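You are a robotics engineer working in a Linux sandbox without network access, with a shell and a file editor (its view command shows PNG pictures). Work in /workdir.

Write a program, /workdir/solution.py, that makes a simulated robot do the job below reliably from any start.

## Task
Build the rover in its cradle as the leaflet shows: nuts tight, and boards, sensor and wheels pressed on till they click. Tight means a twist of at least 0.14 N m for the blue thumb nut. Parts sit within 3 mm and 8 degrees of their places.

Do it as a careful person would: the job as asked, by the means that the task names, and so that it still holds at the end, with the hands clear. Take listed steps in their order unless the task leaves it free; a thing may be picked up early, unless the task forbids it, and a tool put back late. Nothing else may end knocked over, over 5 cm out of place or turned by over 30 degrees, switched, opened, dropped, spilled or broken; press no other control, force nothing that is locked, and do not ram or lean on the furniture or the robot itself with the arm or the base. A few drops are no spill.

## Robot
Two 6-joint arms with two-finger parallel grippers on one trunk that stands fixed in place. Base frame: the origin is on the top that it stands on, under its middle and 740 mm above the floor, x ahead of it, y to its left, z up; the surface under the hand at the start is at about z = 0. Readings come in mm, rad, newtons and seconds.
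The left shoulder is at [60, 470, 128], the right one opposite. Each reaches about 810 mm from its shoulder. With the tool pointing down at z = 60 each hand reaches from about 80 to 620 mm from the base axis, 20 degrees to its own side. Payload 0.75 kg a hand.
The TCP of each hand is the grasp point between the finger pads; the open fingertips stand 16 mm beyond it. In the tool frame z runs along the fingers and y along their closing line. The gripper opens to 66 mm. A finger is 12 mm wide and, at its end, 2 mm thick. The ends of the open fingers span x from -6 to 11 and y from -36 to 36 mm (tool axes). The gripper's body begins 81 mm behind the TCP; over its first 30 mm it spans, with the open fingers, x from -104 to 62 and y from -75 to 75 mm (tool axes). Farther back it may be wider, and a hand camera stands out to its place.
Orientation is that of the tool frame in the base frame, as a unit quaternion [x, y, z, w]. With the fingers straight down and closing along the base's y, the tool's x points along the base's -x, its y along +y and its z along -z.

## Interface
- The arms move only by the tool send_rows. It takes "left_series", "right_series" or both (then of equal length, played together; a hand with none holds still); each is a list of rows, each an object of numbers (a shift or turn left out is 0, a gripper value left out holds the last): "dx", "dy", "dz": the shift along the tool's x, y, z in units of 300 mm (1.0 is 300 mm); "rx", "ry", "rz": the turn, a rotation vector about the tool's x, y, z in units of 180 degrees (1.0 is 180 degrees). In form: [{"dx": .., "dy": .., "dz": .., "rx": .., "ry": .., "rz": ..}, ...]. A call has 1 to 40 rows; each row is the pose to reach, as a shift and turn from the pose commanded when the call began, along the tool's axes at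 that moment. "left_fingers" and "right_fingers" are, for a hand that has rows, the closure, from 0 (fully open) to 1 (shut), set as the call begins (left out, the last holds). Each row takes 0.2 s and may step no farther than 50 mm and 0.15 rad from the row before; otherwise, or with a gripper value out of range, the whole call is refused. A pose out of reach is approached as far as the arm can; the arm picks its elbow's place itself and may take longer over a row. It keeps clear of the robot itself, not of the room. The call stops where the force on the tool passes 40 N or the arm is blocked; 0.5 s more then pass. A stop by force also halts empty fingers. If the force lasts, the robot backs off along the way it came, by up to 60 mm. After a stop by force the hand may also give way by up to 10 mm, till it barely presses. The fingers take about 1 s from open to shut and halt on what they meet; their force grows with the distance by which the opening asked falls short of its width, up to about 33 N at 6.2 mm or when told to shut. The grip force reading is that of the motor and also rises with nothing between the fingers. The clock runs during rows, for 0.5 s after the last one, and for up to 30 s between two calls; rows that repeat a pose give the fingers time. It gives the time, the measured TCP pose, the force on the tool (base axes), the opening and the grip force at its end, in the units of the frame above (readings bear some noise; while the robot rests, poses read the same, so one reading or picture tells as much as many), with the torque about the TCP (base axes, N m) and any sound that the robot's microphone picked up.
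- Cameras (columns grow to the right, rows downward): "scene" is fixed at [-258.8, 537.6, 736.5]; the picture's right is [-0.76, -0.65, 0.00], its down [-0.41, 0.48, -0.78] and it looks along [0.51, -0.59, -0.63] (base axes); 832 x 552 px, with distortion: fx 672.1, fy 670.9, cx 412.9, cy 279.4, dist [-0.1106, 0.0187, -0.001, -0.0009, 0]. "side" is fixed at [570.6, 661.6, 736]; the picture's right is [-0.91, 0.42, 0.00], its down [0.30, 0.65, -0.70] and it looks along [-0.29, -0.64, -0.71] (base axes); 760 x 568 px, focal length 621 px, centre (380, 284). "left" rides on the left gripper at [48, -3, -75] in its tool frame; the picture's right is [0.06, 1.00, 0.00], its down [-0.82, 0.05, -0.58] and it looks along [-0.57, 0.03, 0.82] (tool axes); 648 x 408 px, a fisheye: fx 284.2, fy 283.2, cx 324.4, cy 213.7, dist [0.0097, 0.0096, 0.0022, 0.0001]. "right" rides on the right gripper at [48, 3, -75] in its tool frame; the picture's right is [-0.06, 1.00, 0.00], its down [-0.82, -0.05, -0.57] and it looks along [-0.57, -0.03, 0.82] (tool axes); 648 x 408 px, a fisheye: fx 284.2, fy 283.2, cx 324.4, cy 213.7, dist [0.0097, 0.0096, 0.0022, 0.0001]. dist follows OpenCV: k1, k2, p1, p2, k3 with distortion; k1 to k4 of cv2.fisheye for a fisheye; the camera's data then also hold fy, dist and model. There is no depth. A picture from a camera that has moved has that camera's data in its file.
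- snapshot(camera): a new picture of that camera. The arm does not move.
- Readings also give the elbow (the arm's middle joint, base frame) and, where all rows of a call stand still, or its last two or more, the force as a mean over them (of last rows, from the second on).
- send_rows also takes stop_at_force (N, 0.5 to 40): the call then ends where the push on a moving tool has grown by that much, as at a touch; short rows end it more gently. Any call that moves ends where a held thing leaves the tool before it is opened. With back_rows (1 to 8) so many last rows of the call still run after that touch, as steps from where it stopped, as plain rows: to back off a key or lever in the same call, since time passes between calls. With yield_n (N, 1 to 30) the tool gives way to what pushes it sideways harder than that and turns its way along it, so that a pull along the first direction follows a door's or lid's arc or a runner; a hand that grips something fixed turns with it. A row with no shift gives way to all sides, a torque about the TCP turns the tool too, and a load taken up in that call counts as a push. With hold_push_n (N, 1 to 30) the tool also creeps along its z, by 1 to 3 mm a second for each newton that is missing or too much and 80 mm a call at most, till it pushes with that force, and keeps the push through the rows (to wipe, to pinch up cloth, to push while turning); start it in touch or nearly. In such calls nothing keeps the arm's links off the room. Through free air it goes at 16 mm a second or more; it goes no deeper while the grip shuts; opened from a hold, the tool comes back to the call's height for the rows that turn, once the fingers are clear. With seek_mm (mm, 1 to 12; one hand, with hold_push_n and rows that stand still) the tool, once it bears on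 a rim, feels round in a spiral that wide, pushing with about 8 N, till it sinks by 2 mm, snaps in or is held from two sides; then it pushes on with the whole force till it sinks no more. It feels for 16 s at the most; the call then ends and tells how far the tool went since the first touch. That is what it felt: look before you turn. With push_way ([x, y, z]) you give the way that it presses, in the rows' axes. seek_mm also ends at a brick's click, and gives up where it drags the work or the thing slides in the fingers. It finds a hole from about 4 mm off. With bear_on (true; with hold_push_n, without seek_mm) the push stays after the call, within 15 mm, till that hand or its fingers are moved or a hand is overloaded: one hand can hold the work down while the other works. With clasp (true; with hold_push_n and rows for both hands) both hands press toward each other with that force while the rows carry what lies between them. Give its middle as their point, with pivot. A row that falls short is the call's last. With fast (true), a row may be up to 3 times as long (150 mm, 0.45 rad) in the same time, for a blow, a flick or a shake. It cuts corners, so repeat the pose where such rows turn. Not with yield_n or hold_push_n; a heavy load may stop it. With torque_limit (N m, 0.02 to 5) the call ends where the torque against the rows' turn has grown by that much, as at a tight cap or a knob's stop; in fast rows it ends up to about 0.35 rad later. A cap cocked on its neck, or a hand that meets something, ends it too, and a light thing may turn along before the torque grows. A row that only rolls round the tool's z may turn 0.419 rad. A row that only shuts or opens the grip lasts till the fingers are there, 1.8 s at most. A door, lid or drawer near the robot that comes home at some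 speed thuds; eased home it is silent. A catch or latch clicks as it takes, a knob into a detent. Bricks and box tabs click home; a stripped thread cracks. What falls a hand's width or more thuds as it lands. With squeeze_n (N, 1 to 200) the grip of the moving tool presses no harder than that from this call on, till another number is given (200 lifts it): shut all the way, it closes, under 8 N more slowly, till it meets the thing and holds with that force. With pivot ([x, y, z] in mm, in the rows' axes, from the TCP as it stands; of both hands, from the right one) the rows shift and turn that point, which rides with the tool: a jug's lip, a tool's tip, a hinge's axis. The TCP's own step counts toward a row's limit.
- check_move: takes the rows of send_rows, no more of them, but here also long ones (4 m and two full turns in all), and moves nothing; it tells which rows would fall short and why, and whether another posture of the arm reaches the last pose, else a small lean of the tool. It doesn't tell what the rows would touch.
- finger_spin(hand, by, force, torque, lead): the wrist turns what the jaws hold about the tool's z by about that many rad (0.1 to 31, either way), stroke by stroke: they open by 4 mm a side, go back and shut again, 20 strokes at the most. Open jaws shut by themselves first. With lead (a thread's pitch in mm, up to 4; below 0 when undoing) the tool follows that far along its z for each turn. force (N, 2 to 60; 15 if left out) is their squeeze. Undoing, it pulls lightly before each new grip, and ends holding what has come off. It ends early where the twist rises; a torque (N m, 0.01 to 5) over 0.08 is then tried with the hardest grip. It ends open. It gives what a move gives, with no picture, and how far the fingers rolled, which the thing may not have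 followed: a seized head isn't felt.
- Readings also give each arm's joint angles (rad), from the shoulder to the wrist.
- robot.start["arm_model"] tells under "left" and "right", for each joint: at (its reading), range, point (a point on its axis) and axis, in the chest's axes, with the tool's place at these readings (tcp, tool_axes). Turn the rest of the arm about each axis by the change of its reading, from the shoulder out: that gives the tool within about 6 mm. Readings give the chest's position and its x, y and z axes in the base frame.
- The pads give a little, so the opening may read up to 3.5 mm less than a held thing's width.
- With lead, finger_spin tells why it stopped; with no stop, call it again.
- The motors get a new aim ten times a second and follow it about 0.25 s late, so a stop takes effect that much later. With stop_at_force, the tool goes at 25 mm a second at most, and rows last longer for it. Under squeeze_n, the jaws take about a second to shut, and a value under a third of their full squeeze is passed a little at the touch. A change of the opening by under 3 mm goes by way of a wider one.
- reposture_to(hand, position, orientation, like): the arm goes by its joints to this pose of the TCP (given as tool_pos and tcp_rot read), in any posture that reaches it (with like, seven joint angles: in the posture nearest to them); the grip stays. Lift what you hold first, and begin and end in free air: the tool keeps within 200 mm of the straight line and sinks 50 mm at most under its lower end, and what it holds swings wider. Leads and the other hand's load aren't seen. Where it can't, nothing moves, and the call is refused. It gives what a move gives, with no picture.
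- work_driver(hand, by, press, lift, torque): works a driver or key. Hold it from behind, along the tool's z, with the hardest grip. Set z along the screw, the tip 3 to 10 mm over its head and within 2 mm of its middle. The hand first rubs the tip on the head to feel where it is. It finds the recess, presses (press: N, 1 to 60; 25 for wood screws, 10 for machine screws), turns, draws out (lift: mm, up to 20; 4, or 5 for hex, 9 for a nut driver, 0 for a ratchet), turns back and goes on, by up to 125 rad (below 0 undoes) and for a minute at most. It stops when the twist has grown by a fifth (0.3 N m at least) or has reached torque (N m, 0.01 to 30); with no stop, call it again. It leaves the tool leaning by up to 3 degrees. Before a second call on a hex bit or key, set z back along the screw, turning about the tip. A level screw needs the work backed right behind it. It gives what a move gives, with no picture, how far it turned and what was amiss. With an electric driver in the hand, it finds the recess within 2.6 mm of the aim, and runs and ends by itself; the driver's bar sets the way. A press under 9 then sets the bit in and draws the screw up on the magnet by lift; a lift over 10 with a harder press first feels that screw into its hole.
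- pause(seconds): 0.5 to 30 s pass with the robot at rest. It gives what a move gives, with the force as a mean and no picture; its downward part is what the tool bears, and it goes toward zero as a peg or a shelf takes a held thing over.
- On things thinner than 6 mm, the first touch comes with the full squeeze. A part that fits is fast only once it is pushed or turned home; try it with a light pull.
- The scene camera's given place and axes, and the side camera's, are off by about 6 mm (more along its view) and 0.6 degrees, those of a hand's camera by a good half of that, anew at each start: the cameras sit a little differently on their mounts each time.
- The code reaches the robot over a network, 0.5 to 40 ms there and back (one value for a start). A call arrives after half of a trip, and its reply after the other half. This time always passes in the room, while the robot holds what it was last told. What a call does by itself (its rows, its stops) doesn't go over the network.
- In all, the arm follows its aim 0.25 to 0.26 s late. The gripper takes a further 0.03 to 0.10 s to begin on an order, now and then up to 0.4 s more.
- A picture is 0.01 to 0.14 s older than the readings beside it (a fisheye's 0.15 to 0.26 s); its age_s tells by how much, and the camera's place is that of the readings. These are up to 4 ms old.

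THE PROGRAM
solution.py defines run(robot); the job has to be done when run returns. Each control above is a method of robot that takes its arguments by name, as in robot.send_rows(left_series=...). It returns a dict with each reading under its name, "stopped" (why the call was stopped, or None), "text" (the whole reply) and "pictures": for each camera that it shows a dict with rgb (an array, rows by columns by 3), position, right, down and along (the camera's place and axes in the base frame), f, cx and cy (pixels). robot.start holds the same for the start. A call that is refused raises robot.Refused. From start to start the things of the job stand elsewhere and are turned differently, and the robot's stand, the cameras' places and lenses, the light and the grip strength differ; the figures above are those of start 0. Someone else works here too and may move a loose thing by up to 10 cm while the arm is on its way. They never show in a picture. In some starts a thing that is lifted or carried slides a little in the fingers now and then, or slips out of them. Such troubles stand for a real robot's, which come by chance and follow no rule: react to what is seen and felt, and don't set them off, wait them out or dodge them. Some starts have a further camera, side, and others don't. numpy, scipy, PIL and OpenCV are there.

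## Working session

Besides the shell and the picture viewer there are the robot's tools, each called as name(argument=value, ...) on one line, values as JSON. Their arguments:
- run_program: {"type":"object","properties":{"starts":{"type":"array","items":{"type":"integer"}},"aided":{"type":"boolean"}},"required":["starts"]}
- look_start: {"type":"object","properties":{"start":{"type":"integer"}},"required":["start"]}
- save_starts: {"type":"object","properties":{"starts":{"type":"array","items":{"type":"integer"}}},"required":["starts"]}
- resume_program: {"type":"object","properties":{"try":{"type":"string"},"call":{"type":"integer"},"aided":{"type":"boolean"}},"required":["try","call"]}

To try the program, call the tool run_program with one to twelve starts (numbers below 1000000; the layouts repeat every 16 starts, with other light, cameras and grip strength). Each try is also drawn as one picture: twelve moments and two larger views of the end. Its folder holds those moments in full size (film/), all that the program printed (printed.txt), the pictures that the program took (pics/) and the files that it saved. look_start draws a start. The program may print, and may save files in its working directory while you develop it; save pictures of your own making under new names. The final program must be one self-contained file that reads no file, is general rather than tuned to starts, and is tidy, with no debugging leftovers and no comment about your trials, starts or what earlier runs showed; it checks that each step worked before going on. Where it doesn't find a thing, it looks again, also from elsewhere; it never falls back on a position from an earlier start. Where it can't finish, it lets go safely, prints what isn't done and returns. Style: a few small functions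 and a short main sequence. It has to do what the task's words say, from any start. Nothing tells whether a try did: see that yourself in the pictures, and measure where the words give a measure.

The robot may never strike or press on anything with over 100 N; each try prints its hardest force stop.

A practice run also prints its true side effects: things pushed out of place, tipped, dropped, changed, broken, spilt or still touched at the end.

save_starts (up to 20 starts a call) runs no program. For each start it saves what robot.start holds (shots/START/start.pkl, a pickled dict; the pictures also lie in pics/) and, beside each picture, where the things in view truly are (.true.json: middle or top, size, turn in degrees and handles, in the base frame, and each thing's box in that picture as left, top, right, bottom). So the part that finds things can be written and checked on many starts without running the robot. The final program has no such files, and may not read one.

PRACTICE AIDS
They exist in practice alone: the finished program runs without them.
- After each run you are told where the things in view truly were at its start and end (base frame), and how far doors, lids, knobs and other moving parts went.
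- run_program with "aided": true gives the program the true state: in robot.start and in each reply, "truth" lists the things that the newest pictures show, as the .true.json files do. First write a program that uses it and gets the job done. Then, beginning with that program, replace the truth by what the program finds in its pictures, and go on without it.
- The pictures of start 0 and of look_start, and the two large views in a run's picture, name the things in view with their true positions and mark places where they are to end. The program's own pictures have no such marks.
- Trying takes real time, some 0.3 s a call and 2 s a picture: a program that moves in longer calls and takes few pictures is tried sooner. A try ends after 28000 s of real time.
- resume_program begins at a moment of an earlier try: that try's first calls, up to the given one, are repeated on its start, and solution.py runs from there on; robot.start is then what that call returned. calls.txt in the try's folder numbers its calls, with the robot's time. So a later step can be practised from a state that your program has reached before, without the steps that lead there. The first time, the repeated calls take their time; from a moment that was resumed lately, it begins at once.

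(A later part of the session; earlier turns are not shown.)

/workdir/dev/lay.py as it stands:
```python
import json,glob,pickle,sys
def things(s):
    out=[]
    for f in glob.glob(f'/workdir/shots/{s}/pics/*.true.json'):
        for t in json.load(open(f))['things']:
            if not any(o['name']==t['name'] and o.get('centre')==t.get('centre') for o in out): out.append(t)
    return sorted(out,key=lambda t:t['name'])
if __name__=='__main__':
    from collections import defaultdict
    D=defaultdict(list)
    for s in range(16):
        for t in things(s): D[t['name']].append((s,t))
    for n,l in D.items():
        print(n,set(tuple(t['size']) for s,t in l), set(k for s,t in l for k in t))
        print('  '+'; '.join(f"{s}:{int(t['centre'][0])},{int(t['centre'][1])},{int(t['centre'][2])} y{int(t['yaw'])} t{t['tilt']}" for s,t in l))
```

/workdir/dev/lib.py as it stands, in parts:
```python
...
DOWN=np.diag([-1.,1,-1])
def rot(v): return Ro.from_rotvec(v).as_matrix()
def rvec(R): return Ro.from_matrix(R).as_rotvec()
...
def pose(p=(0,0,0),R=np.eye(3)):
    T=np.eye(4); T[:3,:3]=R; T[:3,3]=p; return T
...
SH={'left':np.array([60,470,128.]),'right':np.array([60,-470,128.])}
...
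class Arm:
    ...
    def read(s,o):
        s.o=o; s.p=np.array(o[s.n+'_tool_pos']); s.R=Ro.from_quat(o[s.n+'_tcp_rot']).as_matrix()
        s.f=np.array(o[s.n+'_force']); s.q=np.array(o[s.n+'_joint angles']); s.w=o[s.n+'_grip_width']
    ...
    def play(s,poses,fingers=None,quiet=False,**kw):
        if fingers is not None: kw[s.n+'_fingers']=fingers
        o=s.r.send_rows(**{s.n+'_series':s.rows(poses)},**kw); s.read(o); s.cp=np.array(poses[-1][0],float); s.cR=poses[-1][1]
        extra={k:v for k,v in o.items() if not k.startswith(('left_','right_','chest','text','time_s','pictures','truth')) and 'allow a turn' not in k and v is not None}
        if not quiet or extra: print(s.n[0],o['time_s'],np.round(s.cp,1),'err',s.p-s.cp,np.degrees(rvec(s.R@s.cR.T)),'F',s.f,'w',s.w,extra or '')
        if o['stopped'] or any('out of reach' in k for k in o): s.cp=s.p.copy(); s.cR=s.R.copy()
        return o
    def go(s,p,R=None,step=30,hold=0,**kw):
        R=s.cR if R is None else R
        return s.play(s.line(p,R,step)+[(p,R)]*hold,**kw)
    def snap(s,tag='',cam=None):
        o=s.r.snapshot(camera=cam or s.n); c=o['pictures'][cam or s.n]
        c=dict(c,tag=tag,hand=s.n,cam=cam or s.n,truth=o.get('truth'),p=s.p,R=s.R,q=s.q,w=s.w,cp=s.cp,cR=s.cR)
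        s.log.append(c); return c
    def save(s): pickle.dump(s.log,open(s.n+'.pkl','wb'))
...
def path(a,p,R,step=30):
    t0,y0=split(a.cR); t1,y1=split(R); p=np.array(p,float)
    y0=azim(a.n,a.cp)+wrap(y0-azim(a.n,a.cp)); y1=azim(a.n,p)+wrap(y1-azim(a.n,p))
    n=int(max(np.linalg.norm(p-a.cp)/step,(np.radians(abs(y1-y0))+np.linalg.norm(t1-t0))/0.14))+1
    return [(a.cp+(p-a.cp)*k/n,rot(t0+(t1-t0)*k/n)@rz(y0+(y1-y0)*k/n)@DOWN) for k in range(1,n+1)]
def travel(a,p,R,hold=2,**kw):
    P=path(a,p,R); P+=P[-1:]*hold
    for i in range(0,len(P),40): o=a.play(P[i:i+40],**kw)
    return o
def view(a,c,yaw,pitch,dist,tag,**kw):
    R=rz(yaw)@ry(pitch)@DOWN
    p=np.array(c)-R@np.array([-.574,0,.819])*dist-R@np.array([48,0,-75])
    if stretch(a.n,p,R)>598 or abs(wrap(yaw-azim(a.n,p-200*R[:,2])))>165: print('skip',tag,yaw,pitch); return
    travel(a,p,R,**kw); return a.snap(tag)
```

View /workdir/dev/m.png

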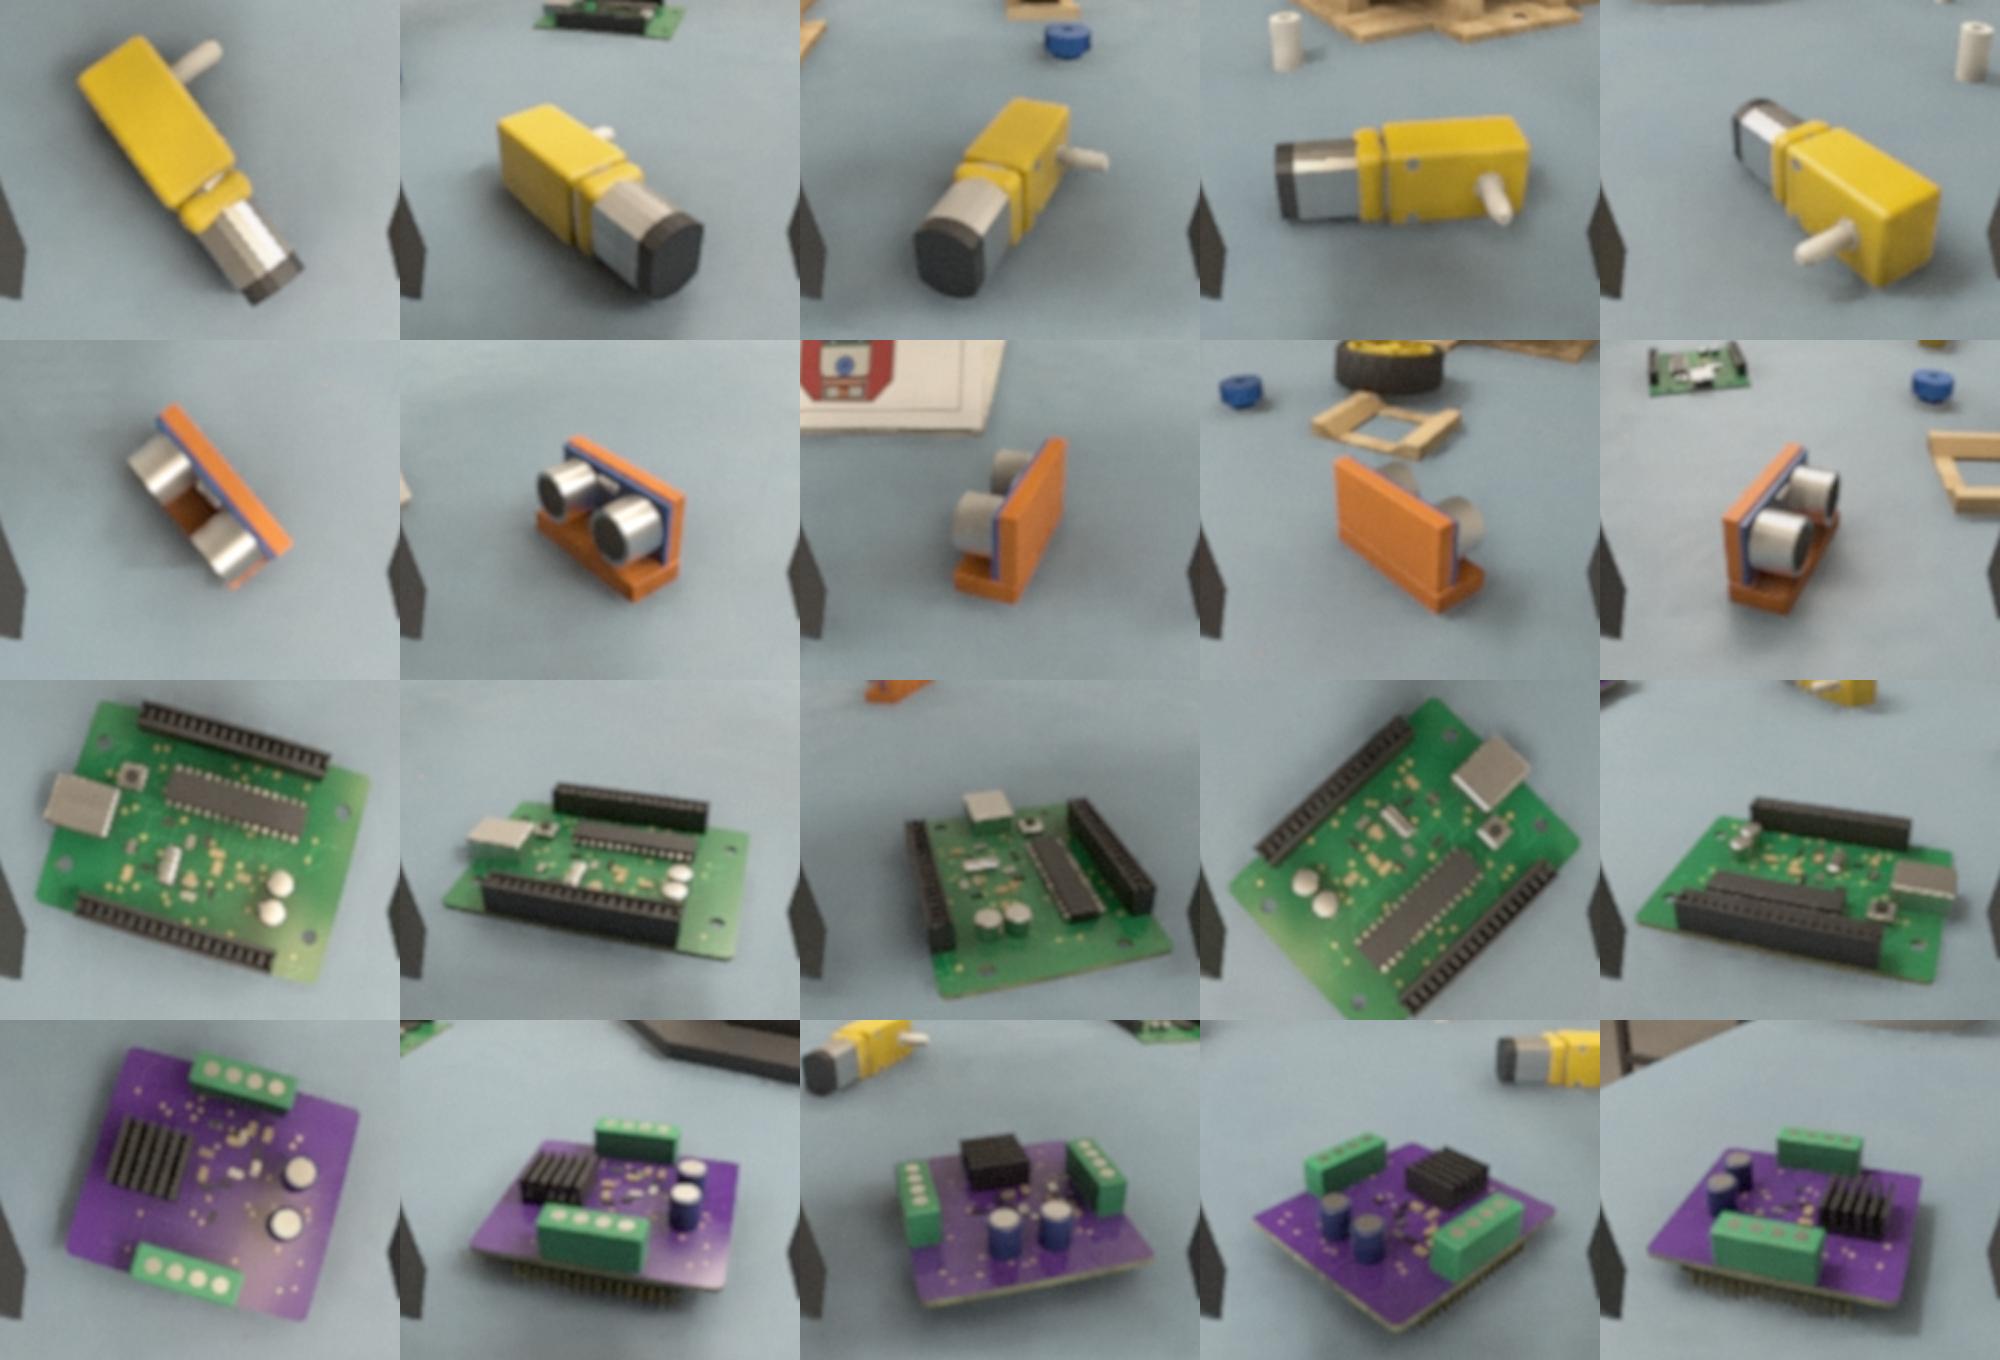

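View /workdir/dev/m2.png

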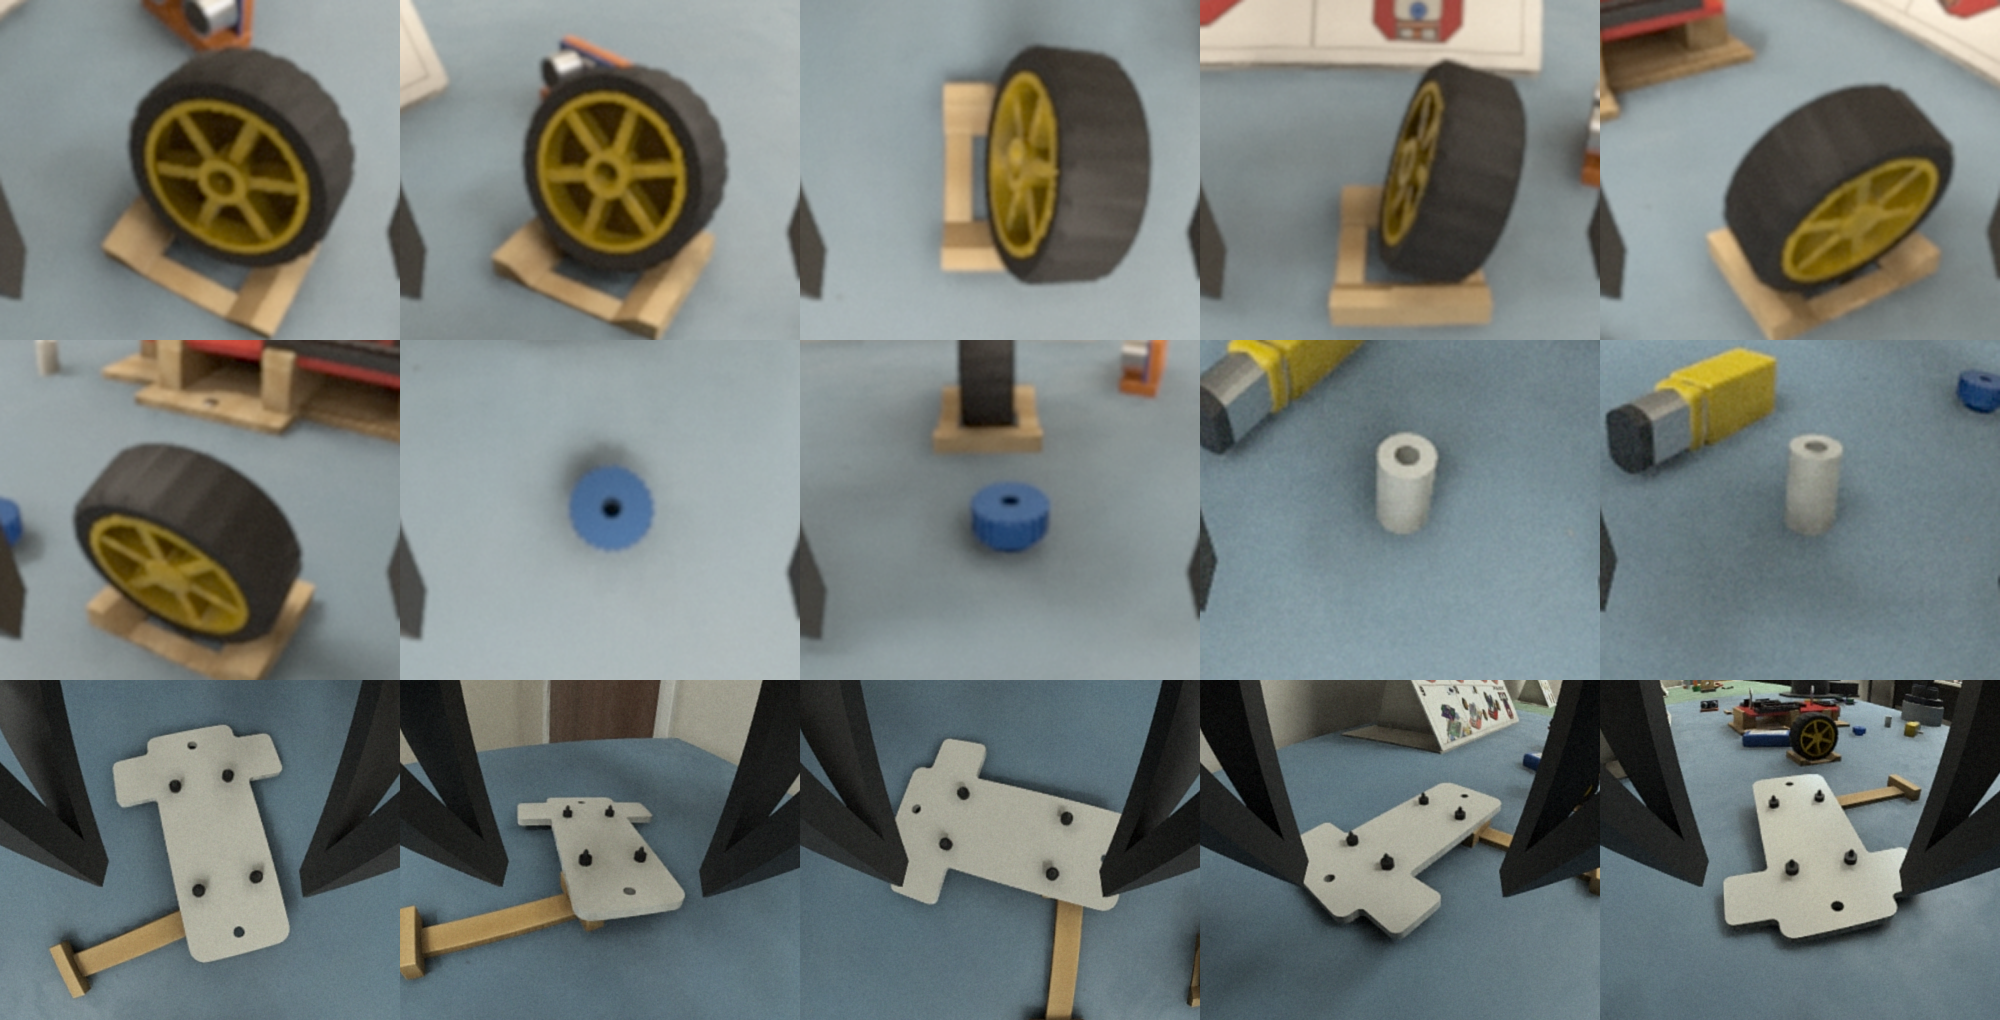

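```bash
cd /workdir
cd dev; python3 -c "
from lib import *
from scipy.ndimage import map_coordinates as mc
# edge spread across finger edge
for s in range(0,10):
  d=pickle.load(open(f'../shots/{s}/start.pkl','rb'))
  im=d['pictures']['left']['rgb'].astype(float)
  xs=np.arange(425,470); g=im.mean(2); ys=[]
  for x in xs:
    y0=int(170+(x-408)*0.43); col=cv2.GaussianBlur(g,(0,0),1)[y0-14:y0+15,x]; k=np.argmin(np.gradient(col)); ys.append(y0-14+k)
  p=np.polyfit(xs,ys,1); 
  if np.std(ys-np.polyval(p,xs))>0.5: continue
  t=np.arange(-5,5.1,1)
  prof=np.array([mc(im[...,1],[np.polyval(p,xs)+k,xs],order=3).mean() for k in t])
  lin=(prof/255)**2.2
  print(s,prof.round(0),'noise',np.std(im[300:320,600:620,1]-cv2.blur(im[300:320,600:620,1],(5,5))).round(1)); print('   gam',np.diff(prof)/(prof[-1]-prof[0]),'\n   lin',np.diff(lin)/(lin[-1]-lin[0]))
"
cd ..; cat > solution.py <<'E'
import sys; sys.path.insert(0,'/workdir/dev')
from lib import *
def run(robot):
    L=Arm(robot,'left'); R=Arm(robot,'right')
    travel(L,[250,300,250],DOWN)
    c=np.array([330,-40,130.])
    travel(R,c+[0,0,30],DOWN); R.go(c)
    for i in range(3): R.go(c,hold=2)
    for ax in range(3):
        print('axis',ax)
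        for k in (1,2,3,4,6,8,7,6,5,4,2,0):
            R.go(c+np.eye(3)[ax]*k)
    print('dither')
    rng=np.random.default_rng(0)
    for i in range(6):
        R.go(c+rng.normal(0,10,3),quiet=True)
        R.play([(c+np.array([4,0,8])*(-0.8)**k,DOWN) for k in range(14)]+[(c,DOWN)])
    print('slow')
    for i in range(3):
        R.go(c+[0,0,30]+rng.normal(0,10,3),quiet=True)
        R.go(c+[0,0,30]);R.go(c,step=3)
    print(robot.check_move(right_series=[{'dx':-0.1},{'dx':-1}]))
E
```

```text
0 [114. 114. 114. 116. 115.  82.  48.  46.  48.  48.  48.] noise 3.1
   gam [-0.   -0.   -0.03  0.01  0.51  0.51  0.03 -0.03  0.    0.  ] 
   lin [-0.   -0.   -0.05  0.02  0.65  0.39  0.01 -0.02  0.    0.  ]
1 [72. 67. 60. 56. 54. 50. 45. 44. 44. 44. 44.] noise 7.8
   gam [ 0.18  0.22  0.17  0.06  0.16  0.18  0.02 -0.01  0.01 -0.  ] 
   lin [ 0.23  0.25  0.17  0.06  0.14  0.14  0.02 -0.01  0.01 -0.  ]
7 [95. 95. 95. 96. 95. 68. 45. 45. 46. 45. 44.] noise 1.7
   gam [ 0.   -0.   -0.03  0.02  0.53  0.45  0.01 -0.02  0.01  0.02] 
   lin [ 0.01 -0.   -0.05  0.04  0.64  0.36  0.01 -0.01  0.01  0.01]
9 [89. 90. 93. 95. 87. 68. 48. 40. 39. 39. 39.] noise 2.1
   gam [-0.02 -0.08 -0.03  0.16  0.39  0.4   0.17  0.02 -0.01 -0.  ] 
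   lin [-0.03 -0.11 -0.05  0.24  0.48  0.35  0.11  0.01 -0.   -0.  ]
```

run_program(starts=[13], aided=true)

```text
start 13: the program ran to its end; ended at 73 s after 64 calls; force stops 0; side effects: none; picture: runs/006_start13/film.png
truly, at the start (base frame, mm): gear motor middle [138.0, 112.0, 11.0], turned -153.0 degrees; spacer sleeve middle [154.0, 49.0, 11.0], turned -27.0 degrees; gear motor middle [186.0, -186.0, 11.0], turned -19.0 degrees; spacer sleeve middle [200.0, -65.0, 11.0], turned -80.0 degrees; battery pack middle [418.0, 106.0, 9.0], turned -116.0 degrees; rover deck middle [475.0, 341.0, 15.0], turned -13.0 degrees; rover wheel middle [390.0, 185.0, 27.0], turned 0.0 degrees; blue thumb nut middle [310.0, -212.0, 7.0], turned 39.0 degrees; rover wheel middle [390.0, -205.0, 27.0], turned 0.0 degrees; blue thumb nut middle [260.0, 98.0, 7.0], turned 89.0 degrees; rover controller board middle [268.0, -338.0, 5.0], turned -77.0 degrees; motor shield middle [63.0, -245.0, 10.0], turned -76.0 degrees; distance sensor middle [443.0, -282.0, 14.0], turned 159.0 degrees; rover chassis middle [339.0, -10.0, 45.0], turned -90.0 degrees; rover leaflet middle [627.0, -71.0, 133.0], turned -95.0 degrees
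truly, at the end (base frame, mm): gear motor middle [138.0, 112.0, 11.0], turned -153.0 degrees; spacer sleeve middle [154.0, 49.0, 11.0], turned -27.0 degrees; gear motor middle [186.0, -186.0, 11.0], turned -19.0 degrees; spacer sleeve middle [200.0, -65.0, 11.0], turned -80.0 degrees; battery pack middle [418.0, 106.0, 9.0], turned -116.0 degrees; rover deck middle [475.0, 341.0, 15.0], turned -13.0 degrees; rover wheel middle [390.0, 185.0, 27.0], turned 0.0 degrees; blue thumb nut middle [310.0, -212.0, 7.0], turned 39.0 degrees; rover wheel middle [390.0, -205.0, 27.0], turned 0.0 degrees; blue thumb nut middle [260.0, 98.0, 7.0], turned 89.0 degrees; rover controller board middle [268.0, -338.0, 5.0], turned -77.0 degrees; motor shield middle [63.0, -245.0, 10.0], turned -76.0 degrees; distance sensor middle [443.0, -282.0, 14.0], turned 159.0 degrees; rover chassis middle [339.0, -10.0, 45.0], turned -90.0 degrees; rover leaflet middle [627.0, -71.0, 133.0], turned -95.0 degrees
9 -2.1] [-0.23  0.11  0.  ] F [5.5 6.6 1.3] w 66.0 
{'stopped': None, 'text': 'right hand would fall short: row 2 (row 2: the arm is stretched; short by 197.0 mm and 0.0 rad; no clear posture reaches the last pose from here)', 'right hand would fall short': 'row 2 (row 2: the arm is stretched; short by 197.0 mm and 0.0 rad; no clear posture reaches the last pose from here)', 'truth': [{'name': 'gear motor', 'centre': [138.0, 112.0, 11.0], 'size': [22.0, 65.0, 33.0], 'yaw': -153.0, 'tilt': 90, 'foot_top_z': [0.0, 22.0]}, {'name': 'spacer sleeve', 'centre': [154.0, 49.0, 11.0], 'size': [13.0, 12.0, 23.0], 'yaw': -27.0, 'tilt': 0, 'foot_top_z': [0.0, 23.0]}, {'name': 'gear motor', 'centre': [186.0, -186.0, 11.0], 'size': [22.0, 65.0, 33.0], 'yaw': -19.0, 'tilt': 90, 'foot_top_z': [0.0, 22.0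]}, {'name': 'spacer sleeve', 'centre': [200.0, -65.0, 11.0], 'size': [13.0, 12.0, 23.0], 'yaw': -80.0, 'tilt': 0, 'foot_top_z': [0.0, 23.0]}, {'name': 'battery pack', 'centre': [418.0, 106.0, 9.0], 'size': [34.0, 68.0, 18.0], 'yaw': -116.0, 'tilt': 0, 'foot_top_z': [0.0, 18.0]}, {'name': 'rover deck', 'centre': [475.0, 341.0, 15.0], 'size': [104.0, 140.0, 14.0], 'yaw': -13.0, 'tilt': 6, 'foot_top_z': [-1.0, 31.0]}, {'name': 'rover wheel', 'centre': [390.0, 185.0, 27.0], 'size': [56.0, 56.0, 20.0], 'yaw': 0.0, 'tilt': 90, 'foot_top_z': [-5.0, 60.0]}, {'name': 'blue thumb nut', 'centre': [310.0, -212.0, 7.0], 'size': [22.0, 22.0, 13.0], 'yaw': 39.0, 'tilt': 0, 'foot_top_z': [0.0, 13.0]}, {'name': 'rover wheel', 'centre': [390.0, -205.0, 27.0], 'size': [56.0, 56.0, 20.0], 'yaw': 0.0, 'tilt': 90, 'foot_top_z': [-5.0, 60.0]}, {'name': 'blue thumb nut', 'centre': [260.0, 98.0, 7.0], 'size': [22.0, 22.0, 13.0], 'yaw': 89.0, 'tilt': 0, 'foot_top_z': [0.0, 13.0]}, {'name': 'rover controller board', 'centre': [268.0, -338.0, 5.0], 'size': [54.0, 74.0, 10.0], 'yaw': -77.0, 'tilt': 0, 'foot_top_z': [0.0, 10.0]}, {'name': 'motor shield', 'centre': [63.0, -245.0, 10.0], 'size': [54.0, 60.0, 20.0], 'yaw': -76.0, 'tilt': 0, 'foot_top_z': [0.0, 20.0]}, {'name': 'distance sensor', 'centre': [443.0, -282.0, 14.0], 'size': [46.0, 18.0, 28.0], 'yaw': 159.0, 'tilt': 0, 'foot_top_z': [0.0, 28.0]}, {'name': 'rover chassis', 'centre': [339.0, -10.0, 45.0], 'size': [110.0, 173.0, 55.0], 'yaw': -90.0, 'tilt': 0, 'foot_top_z': [17.0, 72.0]}, {'name': 'rover leaflet', 'centre': [627.0, -71.0, 133.0], 'size': [420.0, 193.0, 265.0], 'yaw': -95.0, 'tilt': 0, 'foot_top_z': [0.0, 265.0]}], 'pictures': {}}
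```

```bash
cd /workdir; cut -c1-110 runs/006_start13/printed.txt | sed 's/ w 66.0//; s/  */ /g' | head -68
```

```text
l 2.4 [250. 300. 250.] err [1.3 0.4 0. ] [-0.46 -0.11 0.11] F [ 3.5 -4.5 2.9] 
r 4.3 [330. -40. 160.] err [ 0. -3.4 0.9] [-0.46 0.11 0.23] F [-4.2 -9.8 -2.8] 
r 5.2 [330. -40. 130.] err [2.3 0. 6.8] [ 0.34 -0.34 0.23] F [1.1 1.1 3.4] 
r 6.3 [330. -40. 130.] err [ 2.2 -0.1 5.2] [ 0.34 -0.34 0.23] F [1.9 0.9 2.8] 
r 7.5 [330. -40. 130.] err [ 2.2 -0.2 4.9] [ 0.23 -0.34 0.23] F [0.7 0.7 2.9] 
r 8.6 [330. -40. 130.] err [ 2.1 -0.2 4.7] [ 0.23 -0.34 0.23] F [ 0.9 -0.3 1.6] 
axis 0
r 9.3 [331. -40. 130.] err [ 1. -0.3 4. ] [ 0.11 -0.34 0.23] F [-1.5 -4.2 0.1] 
r 10.1 [332. -40. 130.] err [ 0. -0.3 3.8] [ 0.11 -0.34 0.23] F [-2.6 -4.6 0.6] 
r 10.8 [333. -40. 130.] err [-1.1 -0.8 1.3] [-0.23 -0. 0.23] F [-6.3 -8.7 -2.2] 
r 11.5 [334. -40. 130.] err [-1.7 -0.3 1.7] [-0.34 -0. 0.23] F [-6.2 -8.8 -1.7] 
r 12.2 [336. -40. 130.] err [-3.5 0.6 1. ] [-0.34 -0. 0.23] F [-7.3 -8.8 -2.7] 
r 13.0 [338. -40. 130.] err [-3.2 0.2 1. ] [-0.34 -0. 0.11] F [-5.5 -9.4 -3.4] 
r 13.7 [337. -40. 130.] err [-2.1 0.4 0.3] [-0.46 -0. 0.11] F [-5.6 -9.3 -1.3] 
r 14.4 [336. -40. 130.] err [-1. 0.5 0.3] [-0.46 -0. 0.11] F [-2.5 -3.3 1.1] 
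r 15.1 [335. -40. 130.] err [0. 0.5 0.2] [-0.46 -0. 0.11] F [-1.8 -3.2 -0.2] 
r 15.9 [334. -40. 130.] err [1.7 1. 0.1] [-0.23 -0.11 0.11] F [2.6 4.3 2.6] 
r 16.6 [332. -40. 130.] err [ 2.7 0. -3.1] [-0.34 0.11 0.11] F [4.9 6.2 1.7] 
r 17.3 [330. -40. 130.] err [ 3.3 0. -4.7] [-0.57 0.23 0.11] F [6.6 7.7 1.8] 
axis 1
r 18.1 [330. -39. 130.] err [ 3. -1. -4.8] [-0.57 0.23 0.11] F [2.6 5.1 0.9] 
r 18.8 [330. -38. 130.] err [ 2.5 -2.2 -4.1] [-0.69 0.23 0.11] F [-2.8 -6.2 -1.9] 
r 19.5 [330. -37. 130.] err [ 2.4 -2.3 -2.2] [-0.57 0.23 0.11] F [-3.6 -7.4 -2.8] 
r 20.2 [330. -36. 130.] err [ 2.8 -2.6 -0.4] [-0.46 0.11 0.11] F [-5.1 -8.5 -2.1] 
r 21.0 [330. -34. 130.] err [ 2.8 -2.8 1. ] [-0.23 -0. 0.11] F [ -5.7 -10.3 -2.4] 
r 21.7 [330. -32. 130.] err [ 2.1 -2.3 1.4] [-0.23 -0.11 0.11] F [ -5.9 -10.4 -2. ] 
r 22.4 [330. -33. 130.] err [ 2.1 -1.2 1.4] [-0.23 -0.11 0.11] F [-5.1 -9.5 -1.6] 
r 23.1 [330. -34. 130.] err [2.5 0.3 1.6] [-0.11 -0.23 0.11] F [2.7 3.1 2.5] 
r 23.9 [330. -35. 130.] err [2.4 1.1 1.1] [-0.11 -0.11 0.11] F [2.8 4. 1.9] 
r 24.6 [330. -36. 130.] err [ 1.6 1. -1.9] [-0.34 -0. 0.11] F [3.5 6.3 1.4] 
r 25.3 [330. -38. 130.] err [ 1. 2.1 -4.7] [-0.57 0.23 0.11] F [5. 9.2 2.4] 
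r 26.0 [330. -40. 130.] err [ 0. 2.5 -8.2] [-1.03 0.46 0.11] F [ 6.7 11.3 0.7] 
axis 2
r 26.8 [330. -40. 131.] err [-0.1 2.2 -7.6] [-0.8 0.34 0.11] F [ 6.8 11.2 -0.1] 
r 27.5 [330. -40. 132.] err [-0.4 1.3 -8.5] [-1.03 0.46 0.11] F [ 3.6 5.6 -1.5] 
r 28.2 [330. -40. 133.] err [-1.1 0.5 -9.2] [-1.15 0.46 0.11] F [ 0.2 0.6 -3.5] 
r 28.9 [330. -40. 134.] err [ -1.3 0. -10.1] [-1.38 0.57 0.11] F [ 0.7 1.4 -3.1] 
r 29.7 [330. -40. 136.] err [-1. 0.1 -9.3] [-1.26 0.57 0.11] F [-2. -1.1 -3.2] 
r 30.4 [330. -40. 138.] err [ -1.3 -0.3 -10.9] [-1.38 0.69 0.11] F [ 0.2 -0.7 -3.2] 
r 31.1 [330. -40. 137.] err [-1.3 0.2 -9.8] [-1.38 0.57 0.11] F [ 2.7 4.8 -2.4] 
r 31.9 [330. -40. 136.] err [-1. 0.5 -8.6] [-1.26 0.57 0.11] F [ 4. 5.9 -0.3] 
r 32.6 [330. -40. 135.] err [-0.9 0.7 -7.5] [-1.26 0.46 0.11] F [ 2.3 4.5 -0.6] 
r 33.3 [330. -40. 134.] err [-0.4 1.3 -6.6] [-1.03 0.34 0.11] F [ 2.7 5.2 -0.7] 
r 34.0 [330. -40. 132.] err [ 0.3 2.2 -4.5] [-0.69 0.23 0.11] F [6.7 8.8 2. ] 
r 34.8 [330. -40. 130.] err [ 0.2 2. -4.3] [-0.57 0.11 0.11] F [4.3 8.6 2.9] 
dither
r 39.0 [330. -40. 130.] err [-0.4 0.2 -6.9] [-1.03 0.34 0.23] F [-2.4 -1.8 -2.1] 
r 43.2 [330. -40. 130.] err [ 1.2 -0.5 -3.2] [-0.57 0.11 0.23] F [-0.4 -0.9 -0.4] 
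r 47.5 [330. -40. 130.] err [ 2.5 -1.3 -7.4] [-1.15 0.34 0.11] F [ 1.5 2. -1.2] 
r 51.8 [330. -40. 130.] err [-0.6 2.2 2.4] [ 0. -0.34 0.23] F [1.8 0.7 2.1] 
r 56.0 [330. -40. 130.] err [-0.9 2. 2. ] [ 0.23 -0.23 0.11] F [-0.8 1.3 2.3] 
r 60.3 [330. -40. 130.] err [-0.7 0.8 1.6] [ 0.11 -0.23 0.11] F [-0.9 -1. 1.5] 
slow
r 61.9 [330. -40. 160.] err [ 0.3 2.7 -8. ] [-0.8 0.34 0.11] F [ 7. 11.7 1.9] 
r 64.6 [330. -40. 130.] err [ 0. 1.7 -5.1] [-0.57 0.23 0.11] F [5.5 9.1 1.3] 
r 66.3 [330. -40. 160.] err [ 3.2 0.5 -5.2] [-0.57 0.34 0.11] F [ 5.5 10. 2.4] 
r 69.1 [330. -40. 130.] err [ 2.5 0.2 -4.9] [-0.46 0.23 0.11] F [4.6 5.9 1.1] 
r 70.6 [330. -40. 160.] err [ 4.1 0.4 -6.1] [-0.46 0.23 -0.11] F [5.7 8.5 1.8] 
r 73.3 [330. -40. 130.] err [ 3.4 0.9 -2.1] [-0.23 0.11 0. ] F [5.5 6.6 1.3] 
{'stopped': None, 'text': 'right hand would fall short: row 2 (row 2: the arm is stretched; short by 197.0 mm 
```

```bash
cd /workdir; cat >> dev/lib.py <<'E'
def RY(a): return rot([0,a,0])
def RZ(a): return rot([0,0,a])
def fk(h,q):
    U=RZ(q[0])@RY(q[1]); F=U@RY(q[2]); R=F@RZ(q[3])@RY(q[4])@RZ(q[5])
    return pose(SH[h]+U@[59.55,0,300]+300*F[:,2]+199.75*R[:,2],R)
def ik(h,T):
    w=T[:3,3]-199.75*T[:3,2]-SH[h]; u=np.hypot(59.55,300); d=np.linalg.norm(w); k=np.arctan2(59.55,300)
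    az=np.arctan2(w[1],w[0]); bend=np.arccos(np.clip((d*d-u*u-9e4)/(600*u),-1,1))
    a=np.arctan2(np.hypot(w[0],w[1]),w[2])-np.arctan2(300*np.sin(bend),u+300*np.cos(bend))-k
    e=bend+k
    return np.r_[az,a,e,Ro.from_matrix((RZ(az)@RY(a+e)).T@T[:3,:3]).as_euler('ZYZ')]
def jac(h,q):
    T=fk(h,q); J=[]
    for d in np.eye(6)*1e-5:
        U=fk(h,q+d); J.append(np.r_[U[:3,3]-T[:3,3],rvec(U[:3,:3]@T[:3,:3].T)]/1e-5)
    return np.array(J).T
def myq(h,q): return np.array(q)[[0,1,3,4,5,6]]*([1]*6 if h=='right' else [-1,1,1,-1,1,-1])
def sync(a,p,R):
    o=a.r.reposture_to(hand=a.n,position=list(map(float,p)),orientation=list(map(float,Ro.from_matrix(R).as_quat()))); a.read(o); a.cp=np.array(p,float); a.cR=R
    return o
def qplay(a,qs,**kw):
    return a.play([(T[:3,3],T[:3,:3]) for T in [fk(a.n,q) for q in qs]],**kw)
E
cat > solution.py <<'E'
import sys; sys.path.insert(0,'/workdir/dev')
from lib import *
def run(robot):
    L=Arm(robot,'left'); R=Arm(robot,'right')
    ch=np.array([t['centre'] for t in robot.start['truth'] if 'chassis' in t['name']][0])
    travel(L,[250,300,250],DOWN)
    rec=[]
    for a in (R,L):
        sg=np.sign(SH[a.n][1])
        c=np.array([ch[0]-20,ch[1]+sg*25,120.])
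        travel(a,c+[0,0,30],DOWN)
        o=sync(a,c,DOWN); print(o['text'][-300:])
        q0=ik(a.n,pose(c,DOWN)); q=q0.copy()
        def step(qn,n=1,hold=0,snap=False):
            nonlocal q
            o=qplay(a,[q+(qn-q)*k/n for k in range(1,n+1)]+[qn]*hold,quiet=True); q=qn
            rec.append(dict(h=a.n,qc=qn,q=myq(a.n,a.q),p=a.p,R=a.R,f=a.f,t=o[a.n+'_torque'],time=o['time_s'],chest=o['chest position']))
            if snap: a.snap('chassis')
        step(q0,snap=True)
        v=np.array([1,-1,1,3,-3,3])*0.003
        for k in list(range(1,13))+list(range(11,-13,-1))+list(range(-11,1)): step(q0+v*k,snap=(k%2==0 and a is R))
        rng=np.random.default_rng(0)
        for i in range(24):
            step(q0+np.array([.03,.02,.03,.08,.08,.1])*rng.uniform(-1,1,6),n=(1,3,8)[i%3],hold=1,snap=i%2==0)
        for f in (0,.2,.4,.6,.8,1,0):
            a.go(a.cp,a.cR,fingers=f,hold=3); a.snap('fingers')
        for yaw in (0,50,100,150,190,-50):
            for pitch,d in ((0,170),(25,190),(-20,180)):
                view(a,[ch[0],ch[1],30],-sg*yaw,pitch,d,'wide',quiet=True)
        travel(a,[250,sg*300,250],DOWN)
        a.save()
    pickle.dump(rec,open('rec.pkl','wb'))
    print('.'*2000)
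E
```

```text
(no output)
```

run_program(starts=[3,7,10], aided=true)

```text
start 3: the program crashed; ended at 57 s after 92 calls; force stops 0; side effects: none; picture: runs/007_start3/film.png
truly, at the start (base frame, mm): gear motor middle [236.0, 207.0, 11.0], turned -150.0 degrees; spacer sleeve middle [113.0, -226.0, 11.0], turned -28.0 degrees; gear motor middle [86.0, -98.0, 11.0], turned 31.0 degrees; spacer sleeve middle [302.0, -129.0, 11.0], turned -116.0 degrees; battery pack middle [397.0, 116.0, 9.0], turned -107.0 degrees; rover deck middle [400.0, 319.0, 19.0], turned -81.0 degrees; rover wheel middle [340.0, 185.0, 27.0], turned 0.0 degrees; blue thumb nut middle [26.0, -352.0, 7.0], turned 151.0 degrees; rover wheel middle [340.0, -205.0, 27.0], turned 0.0 degrees; blue thumb nut middle [184.0, -248.0, 7.0], turned -61.0 degrees; rover controller board middle [180.0, -145.0, 5.0], turned -158.0 degrees; motor shield middle [280.0, -371.0, 10.0], turned -132.0 degrees; distance sensor middle [379.0, -301.0, 14.0], turned 35.0 degrees; rover chassis middle [289.0, -10.0, 45.0], turned -90.0 degrees; rover leaflet middle [602.0, 6.0, 133.0], turned -91.0 degrees
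truly, at the end (base frame, mm): gear motor middle [236.0, 207.0, 11.0], turned -150.0 degrees; spacer sleeve middle [113.0, -226.0, 11.0], turned -28.0 degrees; gear motor middle [86.0, -98.0, 11.0], turned 31.0 degrees; spacer sleeve middle [302.0, -129.0, 11.0], turned -116.0 degrees; battery pack middle [397.0, 116.0, 9.0], turned -107.0 degrees; rover deck middle [400.0, 319.0, 19.0], turned -81.0 degrees; rover wheel middle [340.0, 185.0, 27.0], turned 0.0 degrees; blue thumb nut middle [26.0, -352.0, 7.0], turned 151.0 degrees; rover wheel middle [340.0, -205.0, 27.0], turned 0.0 degrees; blue thumb nut middle [184.0, -248.0, 7.0], turned -61.0 degrees; rover controller board middle [180.0, -145.0, 5.0], turned -158.0 degrees; motor shield middle [280.0, -371.0, 10.0], turned -132.0 degrees; distance sensor middle [379.0, -301.0, 14.0], turned 35.0 degrees; rover chassis middle [289.0, -10.0, 45.0], turned -90.0 degrees; rover leaflet middle [602.0, 6.0, 133.0], turned -91.0 degrees
l 2.6 [250. 300. 250.] err [-0.1 -1.2  0. ] [-0.34  0.23  0.23] F [ 2.7 -4.7  3.5] w 65.9 
r 5.1 [269. -35. 150.] err [ 0.2 -2.1  0.5] [-0.34 -0.11  0.11] F [-4.  -9.3 -1.7] w 65.9 
 [-0.1, -0.5, 1.9]
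right_torque: [0.0, -0.02, 0.03]
right_grip_width: 65.9
right_gripper_force: 0.1
right_joint angles: [1.122, 0.469, 0.0, 1.279, 0.0, 1.403, 1.121]
right_elbow: [142.0, -300.3, 369.2]
chest position: [0.2, -0.1, 128.1]
chest axes: [[1.0, 0.0, 0.0], [0.0, 1.0, 0.0], [0.0, 0.0, 1.0]]
Traceback (most recent call last):
  File "solution.py", line 24, in run
    step(q0+np.array([.03,.02,.03,.08,.08,.1])*rng.uniform(-1,1,6),n=(1,3,8)[i%3],hold=1,snap=i%2==0)
    ~~~~^^^^^^^^^^^^^^^^^^^^^^^^^^^^^^^^^^^^^^^^^^^^^^^^^^^^^^^^^^^^^^^^^^^^^^^^^^^^^^^^^^^^^^^^^^^^^
  File "solution.py", line 16, in step
    o=qplay(a,[q+(qn-q)*k/n for k in range(1,n+1)]+[qn]*hold,quiet=True); q=qn
  File "/workdir/dev/lib.py", line 104, in qplay
    return a.play([(T[:3,3],T[:3,:3]) for T in [fk(a.n,q) for q in qs]],**kw)
           ~~~~~~^^^^^^^^^^^^^^^^^^^^^^^^^^^^^^^^^^^^^^^^^^^^^^^^^^^^^^^^^^^^
  File "/workdir/dev/lib.py", line 34, in play
    o=s.r.send_rows(**{s.n+'_series':s.rows(poses)},**kw); s.read(o); s.cp=np.array(poses[-1][0],float); s.cR=poses[-1][1]
Refused: row 1 steps farther than a row can; nothing moved

start 7: the program crashed; ended at 55 s after 92 calls; force stops 0; side effects: none; picture: runs/007_start7/film.png
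truly, at the start (base frame, mm): gear motor middle [155.0, 204.0, 11.0], turned 145.0 degrees; spacer sleeve middle [448.0, -151.0, 11.0], turned -23.0 degrees; gear motor middle [171.0, -225.0, 11.0], turned 26.0 degrees; spacer sleeve middle [267.0, 116.0, 11.0], turned -162.0 degrees; battery pack middle [184.0, -132.0, 9.0], turned 158.0 degrees; rover deck middle [330.0, 371.0, 13.0], turned -36.0 degrees; rover wheel middle [340.0, 185.0, 27.0], turned 0.0 degrees; blue thumb nut middle [165.0, 64.0, 7.0], turned -28.0 degrees; rover wheel middle [340.0, -205.0, 27.0], turned 0.0 degrees; blue thumb nut middle [273.0, -147.0, 7.0], turned -144.0 degrees; rover controller board middle [-11.0, -283.0, 5.0], turned 25.0 degrees; motor shield middle [348.0, -345.0, 10.0], turned -42.0 degrees; distance sensor middle [436.0, 29.0, 14.0], turned 148.0 degrees; rover chassis middle [289.0, -10.0, 45.0], turned -90.0 degrees; rover leaflet middle [585.0, -53.0, 133.0], turned -93.0 degrees
truly, at the end (base frame, mm): gear motor middle [155.0, 204.0, 11.0], turned 145.0 degrees; spacer sleeve middle [448.0, -151.0, 11.0], turned -23.0 degrees; gear motor middle [171.0, -225.0, 11.0], turned 26.0 degrees; spacer sleeve middle [267.0, 116.0, 11.0], turned -162.0 degrees; battery pack middle [184.0, -132.0, 9.0], turned 158.0 degrees; rover deck middle [330.0, 371.0, 13.0], turned -36.0 degrees; rover wheel middle [340.0, 185.0, 27.0], turned 0.0 degrees; blue thumb nut middle [165.0, 64.0, 7.0], turned -28.0 degrees; rover wheel middle [340.0, -205.0, 27.0], turned 0.0 degrees; blue thumb nut middle [273.0, -147.0, 7.0], turned -144.0 degrees; rover controller board middle [-11.0, -283.0, 5.0], turned 25.0 degrees; motor shield middle [348.0, -345.0, 10.0], turned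 -42.0 degrees; distance sensor middle [436.0, 29.0, 14.0], turned 148.0 degrees; rover chassis middle [289.0, -10.0, 45.0], turned -90.0 degrees; rover leaflet middle [585.0, -53.0, 133.0], turned -93.0 degrees
l 2.0 [250. 300. 250.] err [ 1.7 -1.2  0. ] [ 0.   -0.23 -0.  ] F [ 4.  -3.8  2.4] w 65.9 
r 3.9 [269. -35. 150.] err [ 1.6 -0.4  4.2] [ 0.46 -0.46  0.  ] F [1.4 1.4 2.2] w 65.9 
 [1.2, 0.1, 1.8]
right_torque: [-0.06, -0.06, -0.02]
right_grip_width: 65.9
right_gripper_force: 0.2
right_joint angles: [1.122, 0.468, 0.0, 1.281, 0.0, 1.403, 1.121]
right_elbow: [142.0, -299.8, 368.9]
chest position: [0.0, 0.0, 128.1]
chest axes: [[1.0, 0.0, 0.0], [0.0, 1.0, 0.0], [0.0, 0.0, 1.0]]
Traceback (most recent call last):
  File "solution.py", line 24, in run
    step(q0+np.array([.03,.02,.03,.08,.08,.1])*rng.uniform(-1,1,6),n=(1,3,8)[i%3],hold=1,snap=i%2==0)
    ~~~~^^^^^^^^^^^^^^^^^^^^^^^^^^^^^^^^^^^^^^^^^^^^^^^^^^^^^^^^^^^^^^^^^^^^^^^^^^^^^^^^^^^^^^^^^^^^^
  File "solution.py", line 16, in step
    o=qplay(a,[q+(qn-q)*k/n for k in range(1,n+1)]+[qn]*hold,quiet=True); q=qn
  File "/workdir/dev/lib.py", line 104, in qplay
    return a.play([(T[:3,3],T[:3,:3]) for T in [fk(a.n,q) for q in qs]],**kw)
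           ~~~~~~^^^^^^^^^^^^^^^^^^^^^^^^^^^^^^^^^^^^^^^^^^^^^^^^^^^^^^^^^^^^
  File "/workdir/dev/lib.py", line 34, in play
    o=s.r.send_rows(**{s.n+'_series':s.rows(poses)},**kw); s.read(o); s.cp=np.array(poses[-1][0],float); s.cR=poses[-1][1]
Refused: row 1 steps farther than a row can; nothing moved

start 10: the program crashed; ended at 55 s after 92 calls; force stops 0; side effects: none; picture: runs/007_start10/film.png
truly, at the start (base frame, mm): gear motor middle [154.0, 191.0, 11.0], turned -172.0 degrees; spacer sleeve middle [324.0, -43.0, 11.0], turned 175.0 degrees; gear motor middle [29.0, -201.0, 11.0], turned -10.0 degrees; spacer sleeve middle [39.0, 239.0, 11.0], turned 104.0 degrees; battery pack middle [-12.0, 108.0, 9.0], turned 17.0 degrees; rover deck middle [271.0, 341.0, 15.0], turned -27.0 degrees; rover wheel middle [240.0, 185.0, 27.0], turned 0.0 degrees; blue thumb nut middle [328.0, 140.0, 7.0], turned -57.0 degrees; rover wheel middle [240.0, -205.0, 27.0], turned 0.0 degrees; blue thumb nut middle [201.0, 136.0, 7.0], turned 162.0 degrees; rover controller board middle [15.0, -321.0, 5.0], turned -23.0 degrees; motor shield middle [145.0, -290.0, 10.0], turned -81.0 degrees; distance sensor middle [312.0, -332.0, 14.0], turned -127.0 degrees; rover chassis middle [189.0, -10.0, 45.0], turned -90.0 degrees; rover leaflet middle [478.0, 35.0, 133.0], turned -86.0 degrees
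truly, at the end (base frame, mm): gear motor middle [154.0, 191.0, 11.0], turned -172.0 degrees; spacer sleeve middle [324.0, -43.0, 11.0], turned 175.0 degrees; gear motor middle [29.0, -201.0, 11.0], turned -10.0 degrees; spacer sleeve middle [39.0, 239.0, 11.0], turned 104.0 degrees; battery pack middle [-12.0, 108.0, 9.0], turned 17.0 degrees; rover deck middle [271.0, 341.0, 15.0], turned -27.0 degrees; rover wheel middle [240.0, 185.0, 27.0], turned 0.0 degrees; blue thumb nut middle [328.0, 140.0, 7.0], turned -57.0 degrees; rover wheel middle [240.0, -205.0, 27.0], turned 0.0 degrees; blue thumb nut middle [201.0, 136.0, 7.0], turned 162.0 degrees; rover controller board middle [15.0, -321.0, 5.0], turned -23.0 degrees; motor shield middle [145.0, -290.0, 10.0], turned -81.0 degrees; distance sensor middle [312.0, -332.0, 14.0], turned -127.0 degrees; rover chassis middle [189.0, -10.0, 45.0], turned -90.0 degrees; rover leaflet middle [478.0, 35.0, 133.0], turned -86.0 degrees
l 1.8 [250. 300. 250.] err [ 2.5 -0.8 -0.1] [ 0.11 -0.23 -0.11] F [ 4.9 -2.5  3.5] w 66.0 
r 3.9 [169. -35. 150.] err [ 2.3  0.3 -4.1] [-0.57  0.    0.11] F [ 3.1 10.4  1.3] w 66.0 
0.9, 1.4, 2.2]
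right_torque: [-0.03, -0.05, 0.05]
right_grip_width: 66.0
right_gripper_force: 0.1
right_joint angles: [1.321, 0.346, 0.0, 1.471, -0.002, 1.332, 1.319]
right_elbow: [99.0, -316.9, 390.0]
chest position: [-0.0, 0.0, 128.0]
chest axes: [[1.0, 0.0, 0.0], [0.0, 1.0, 0.0], [0.0, 0.0, 1.0]]
Traceback (most recent call last):
  File "solution.py", line 24, in run
    step(q0+np.array([.03,.02,.03,.08,.08,.1])*rng.uniform(-1,1,6),n=(1,3,8)[i%3],hold=1,snap=i%2==0)
    ~~~~^^^^^^^^^^^^^^^^^^^^^^^^^^^^^^^^^^^^^^^^^^^^^^^^^^^^^^^^^^^^^^^^^^^^^^^^^^^^^^^^^^^^^^^^^^^^^
  File "solution.py", line 16, in step
    o=qplay(a,[q+(qn-q)*k/n for k in range(1,n+1)]+[qn]*hold,quiet=True); q=qn
  File "/workdir/dev/lib.py", line 104, in qplay
    return a.play([(T[:3,3],T[:3,:3]) for T in [fk(a.n,q) for q in qs]],**kw)
           ~~~~~~^^^^^^^^^^^^^^^^^^^^^^^^^^^^^^^^^^^^^^^^^^^^^^^^^^^^^^^^^^^^
  File "/workdir/dev/lib.py", line 34, in play
    o=s.r.send_rows(**{s.n+'_series':s.rows(poses)},**kw); s.read(o); s.cp=np.array(poses[-1][0],float); s.cR=poses[-1][1]
Refused: row 1 steps farther than a row can; nothing moved
```

```bash
cd /workdir; sed -i 's/\.08,\.08,\.1\]/.03,.03,.03]/; s/\[\.03,\.02,\.03,/[.02,.015,.02,/; s/    print(.\..\*2000)//' solution.py; sed -i 's/^def run(robot):/def run(robot):\n    sys.stdout=open("log.txt","w",buffering=1)/' solution.py
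```

```text
(no output)
```

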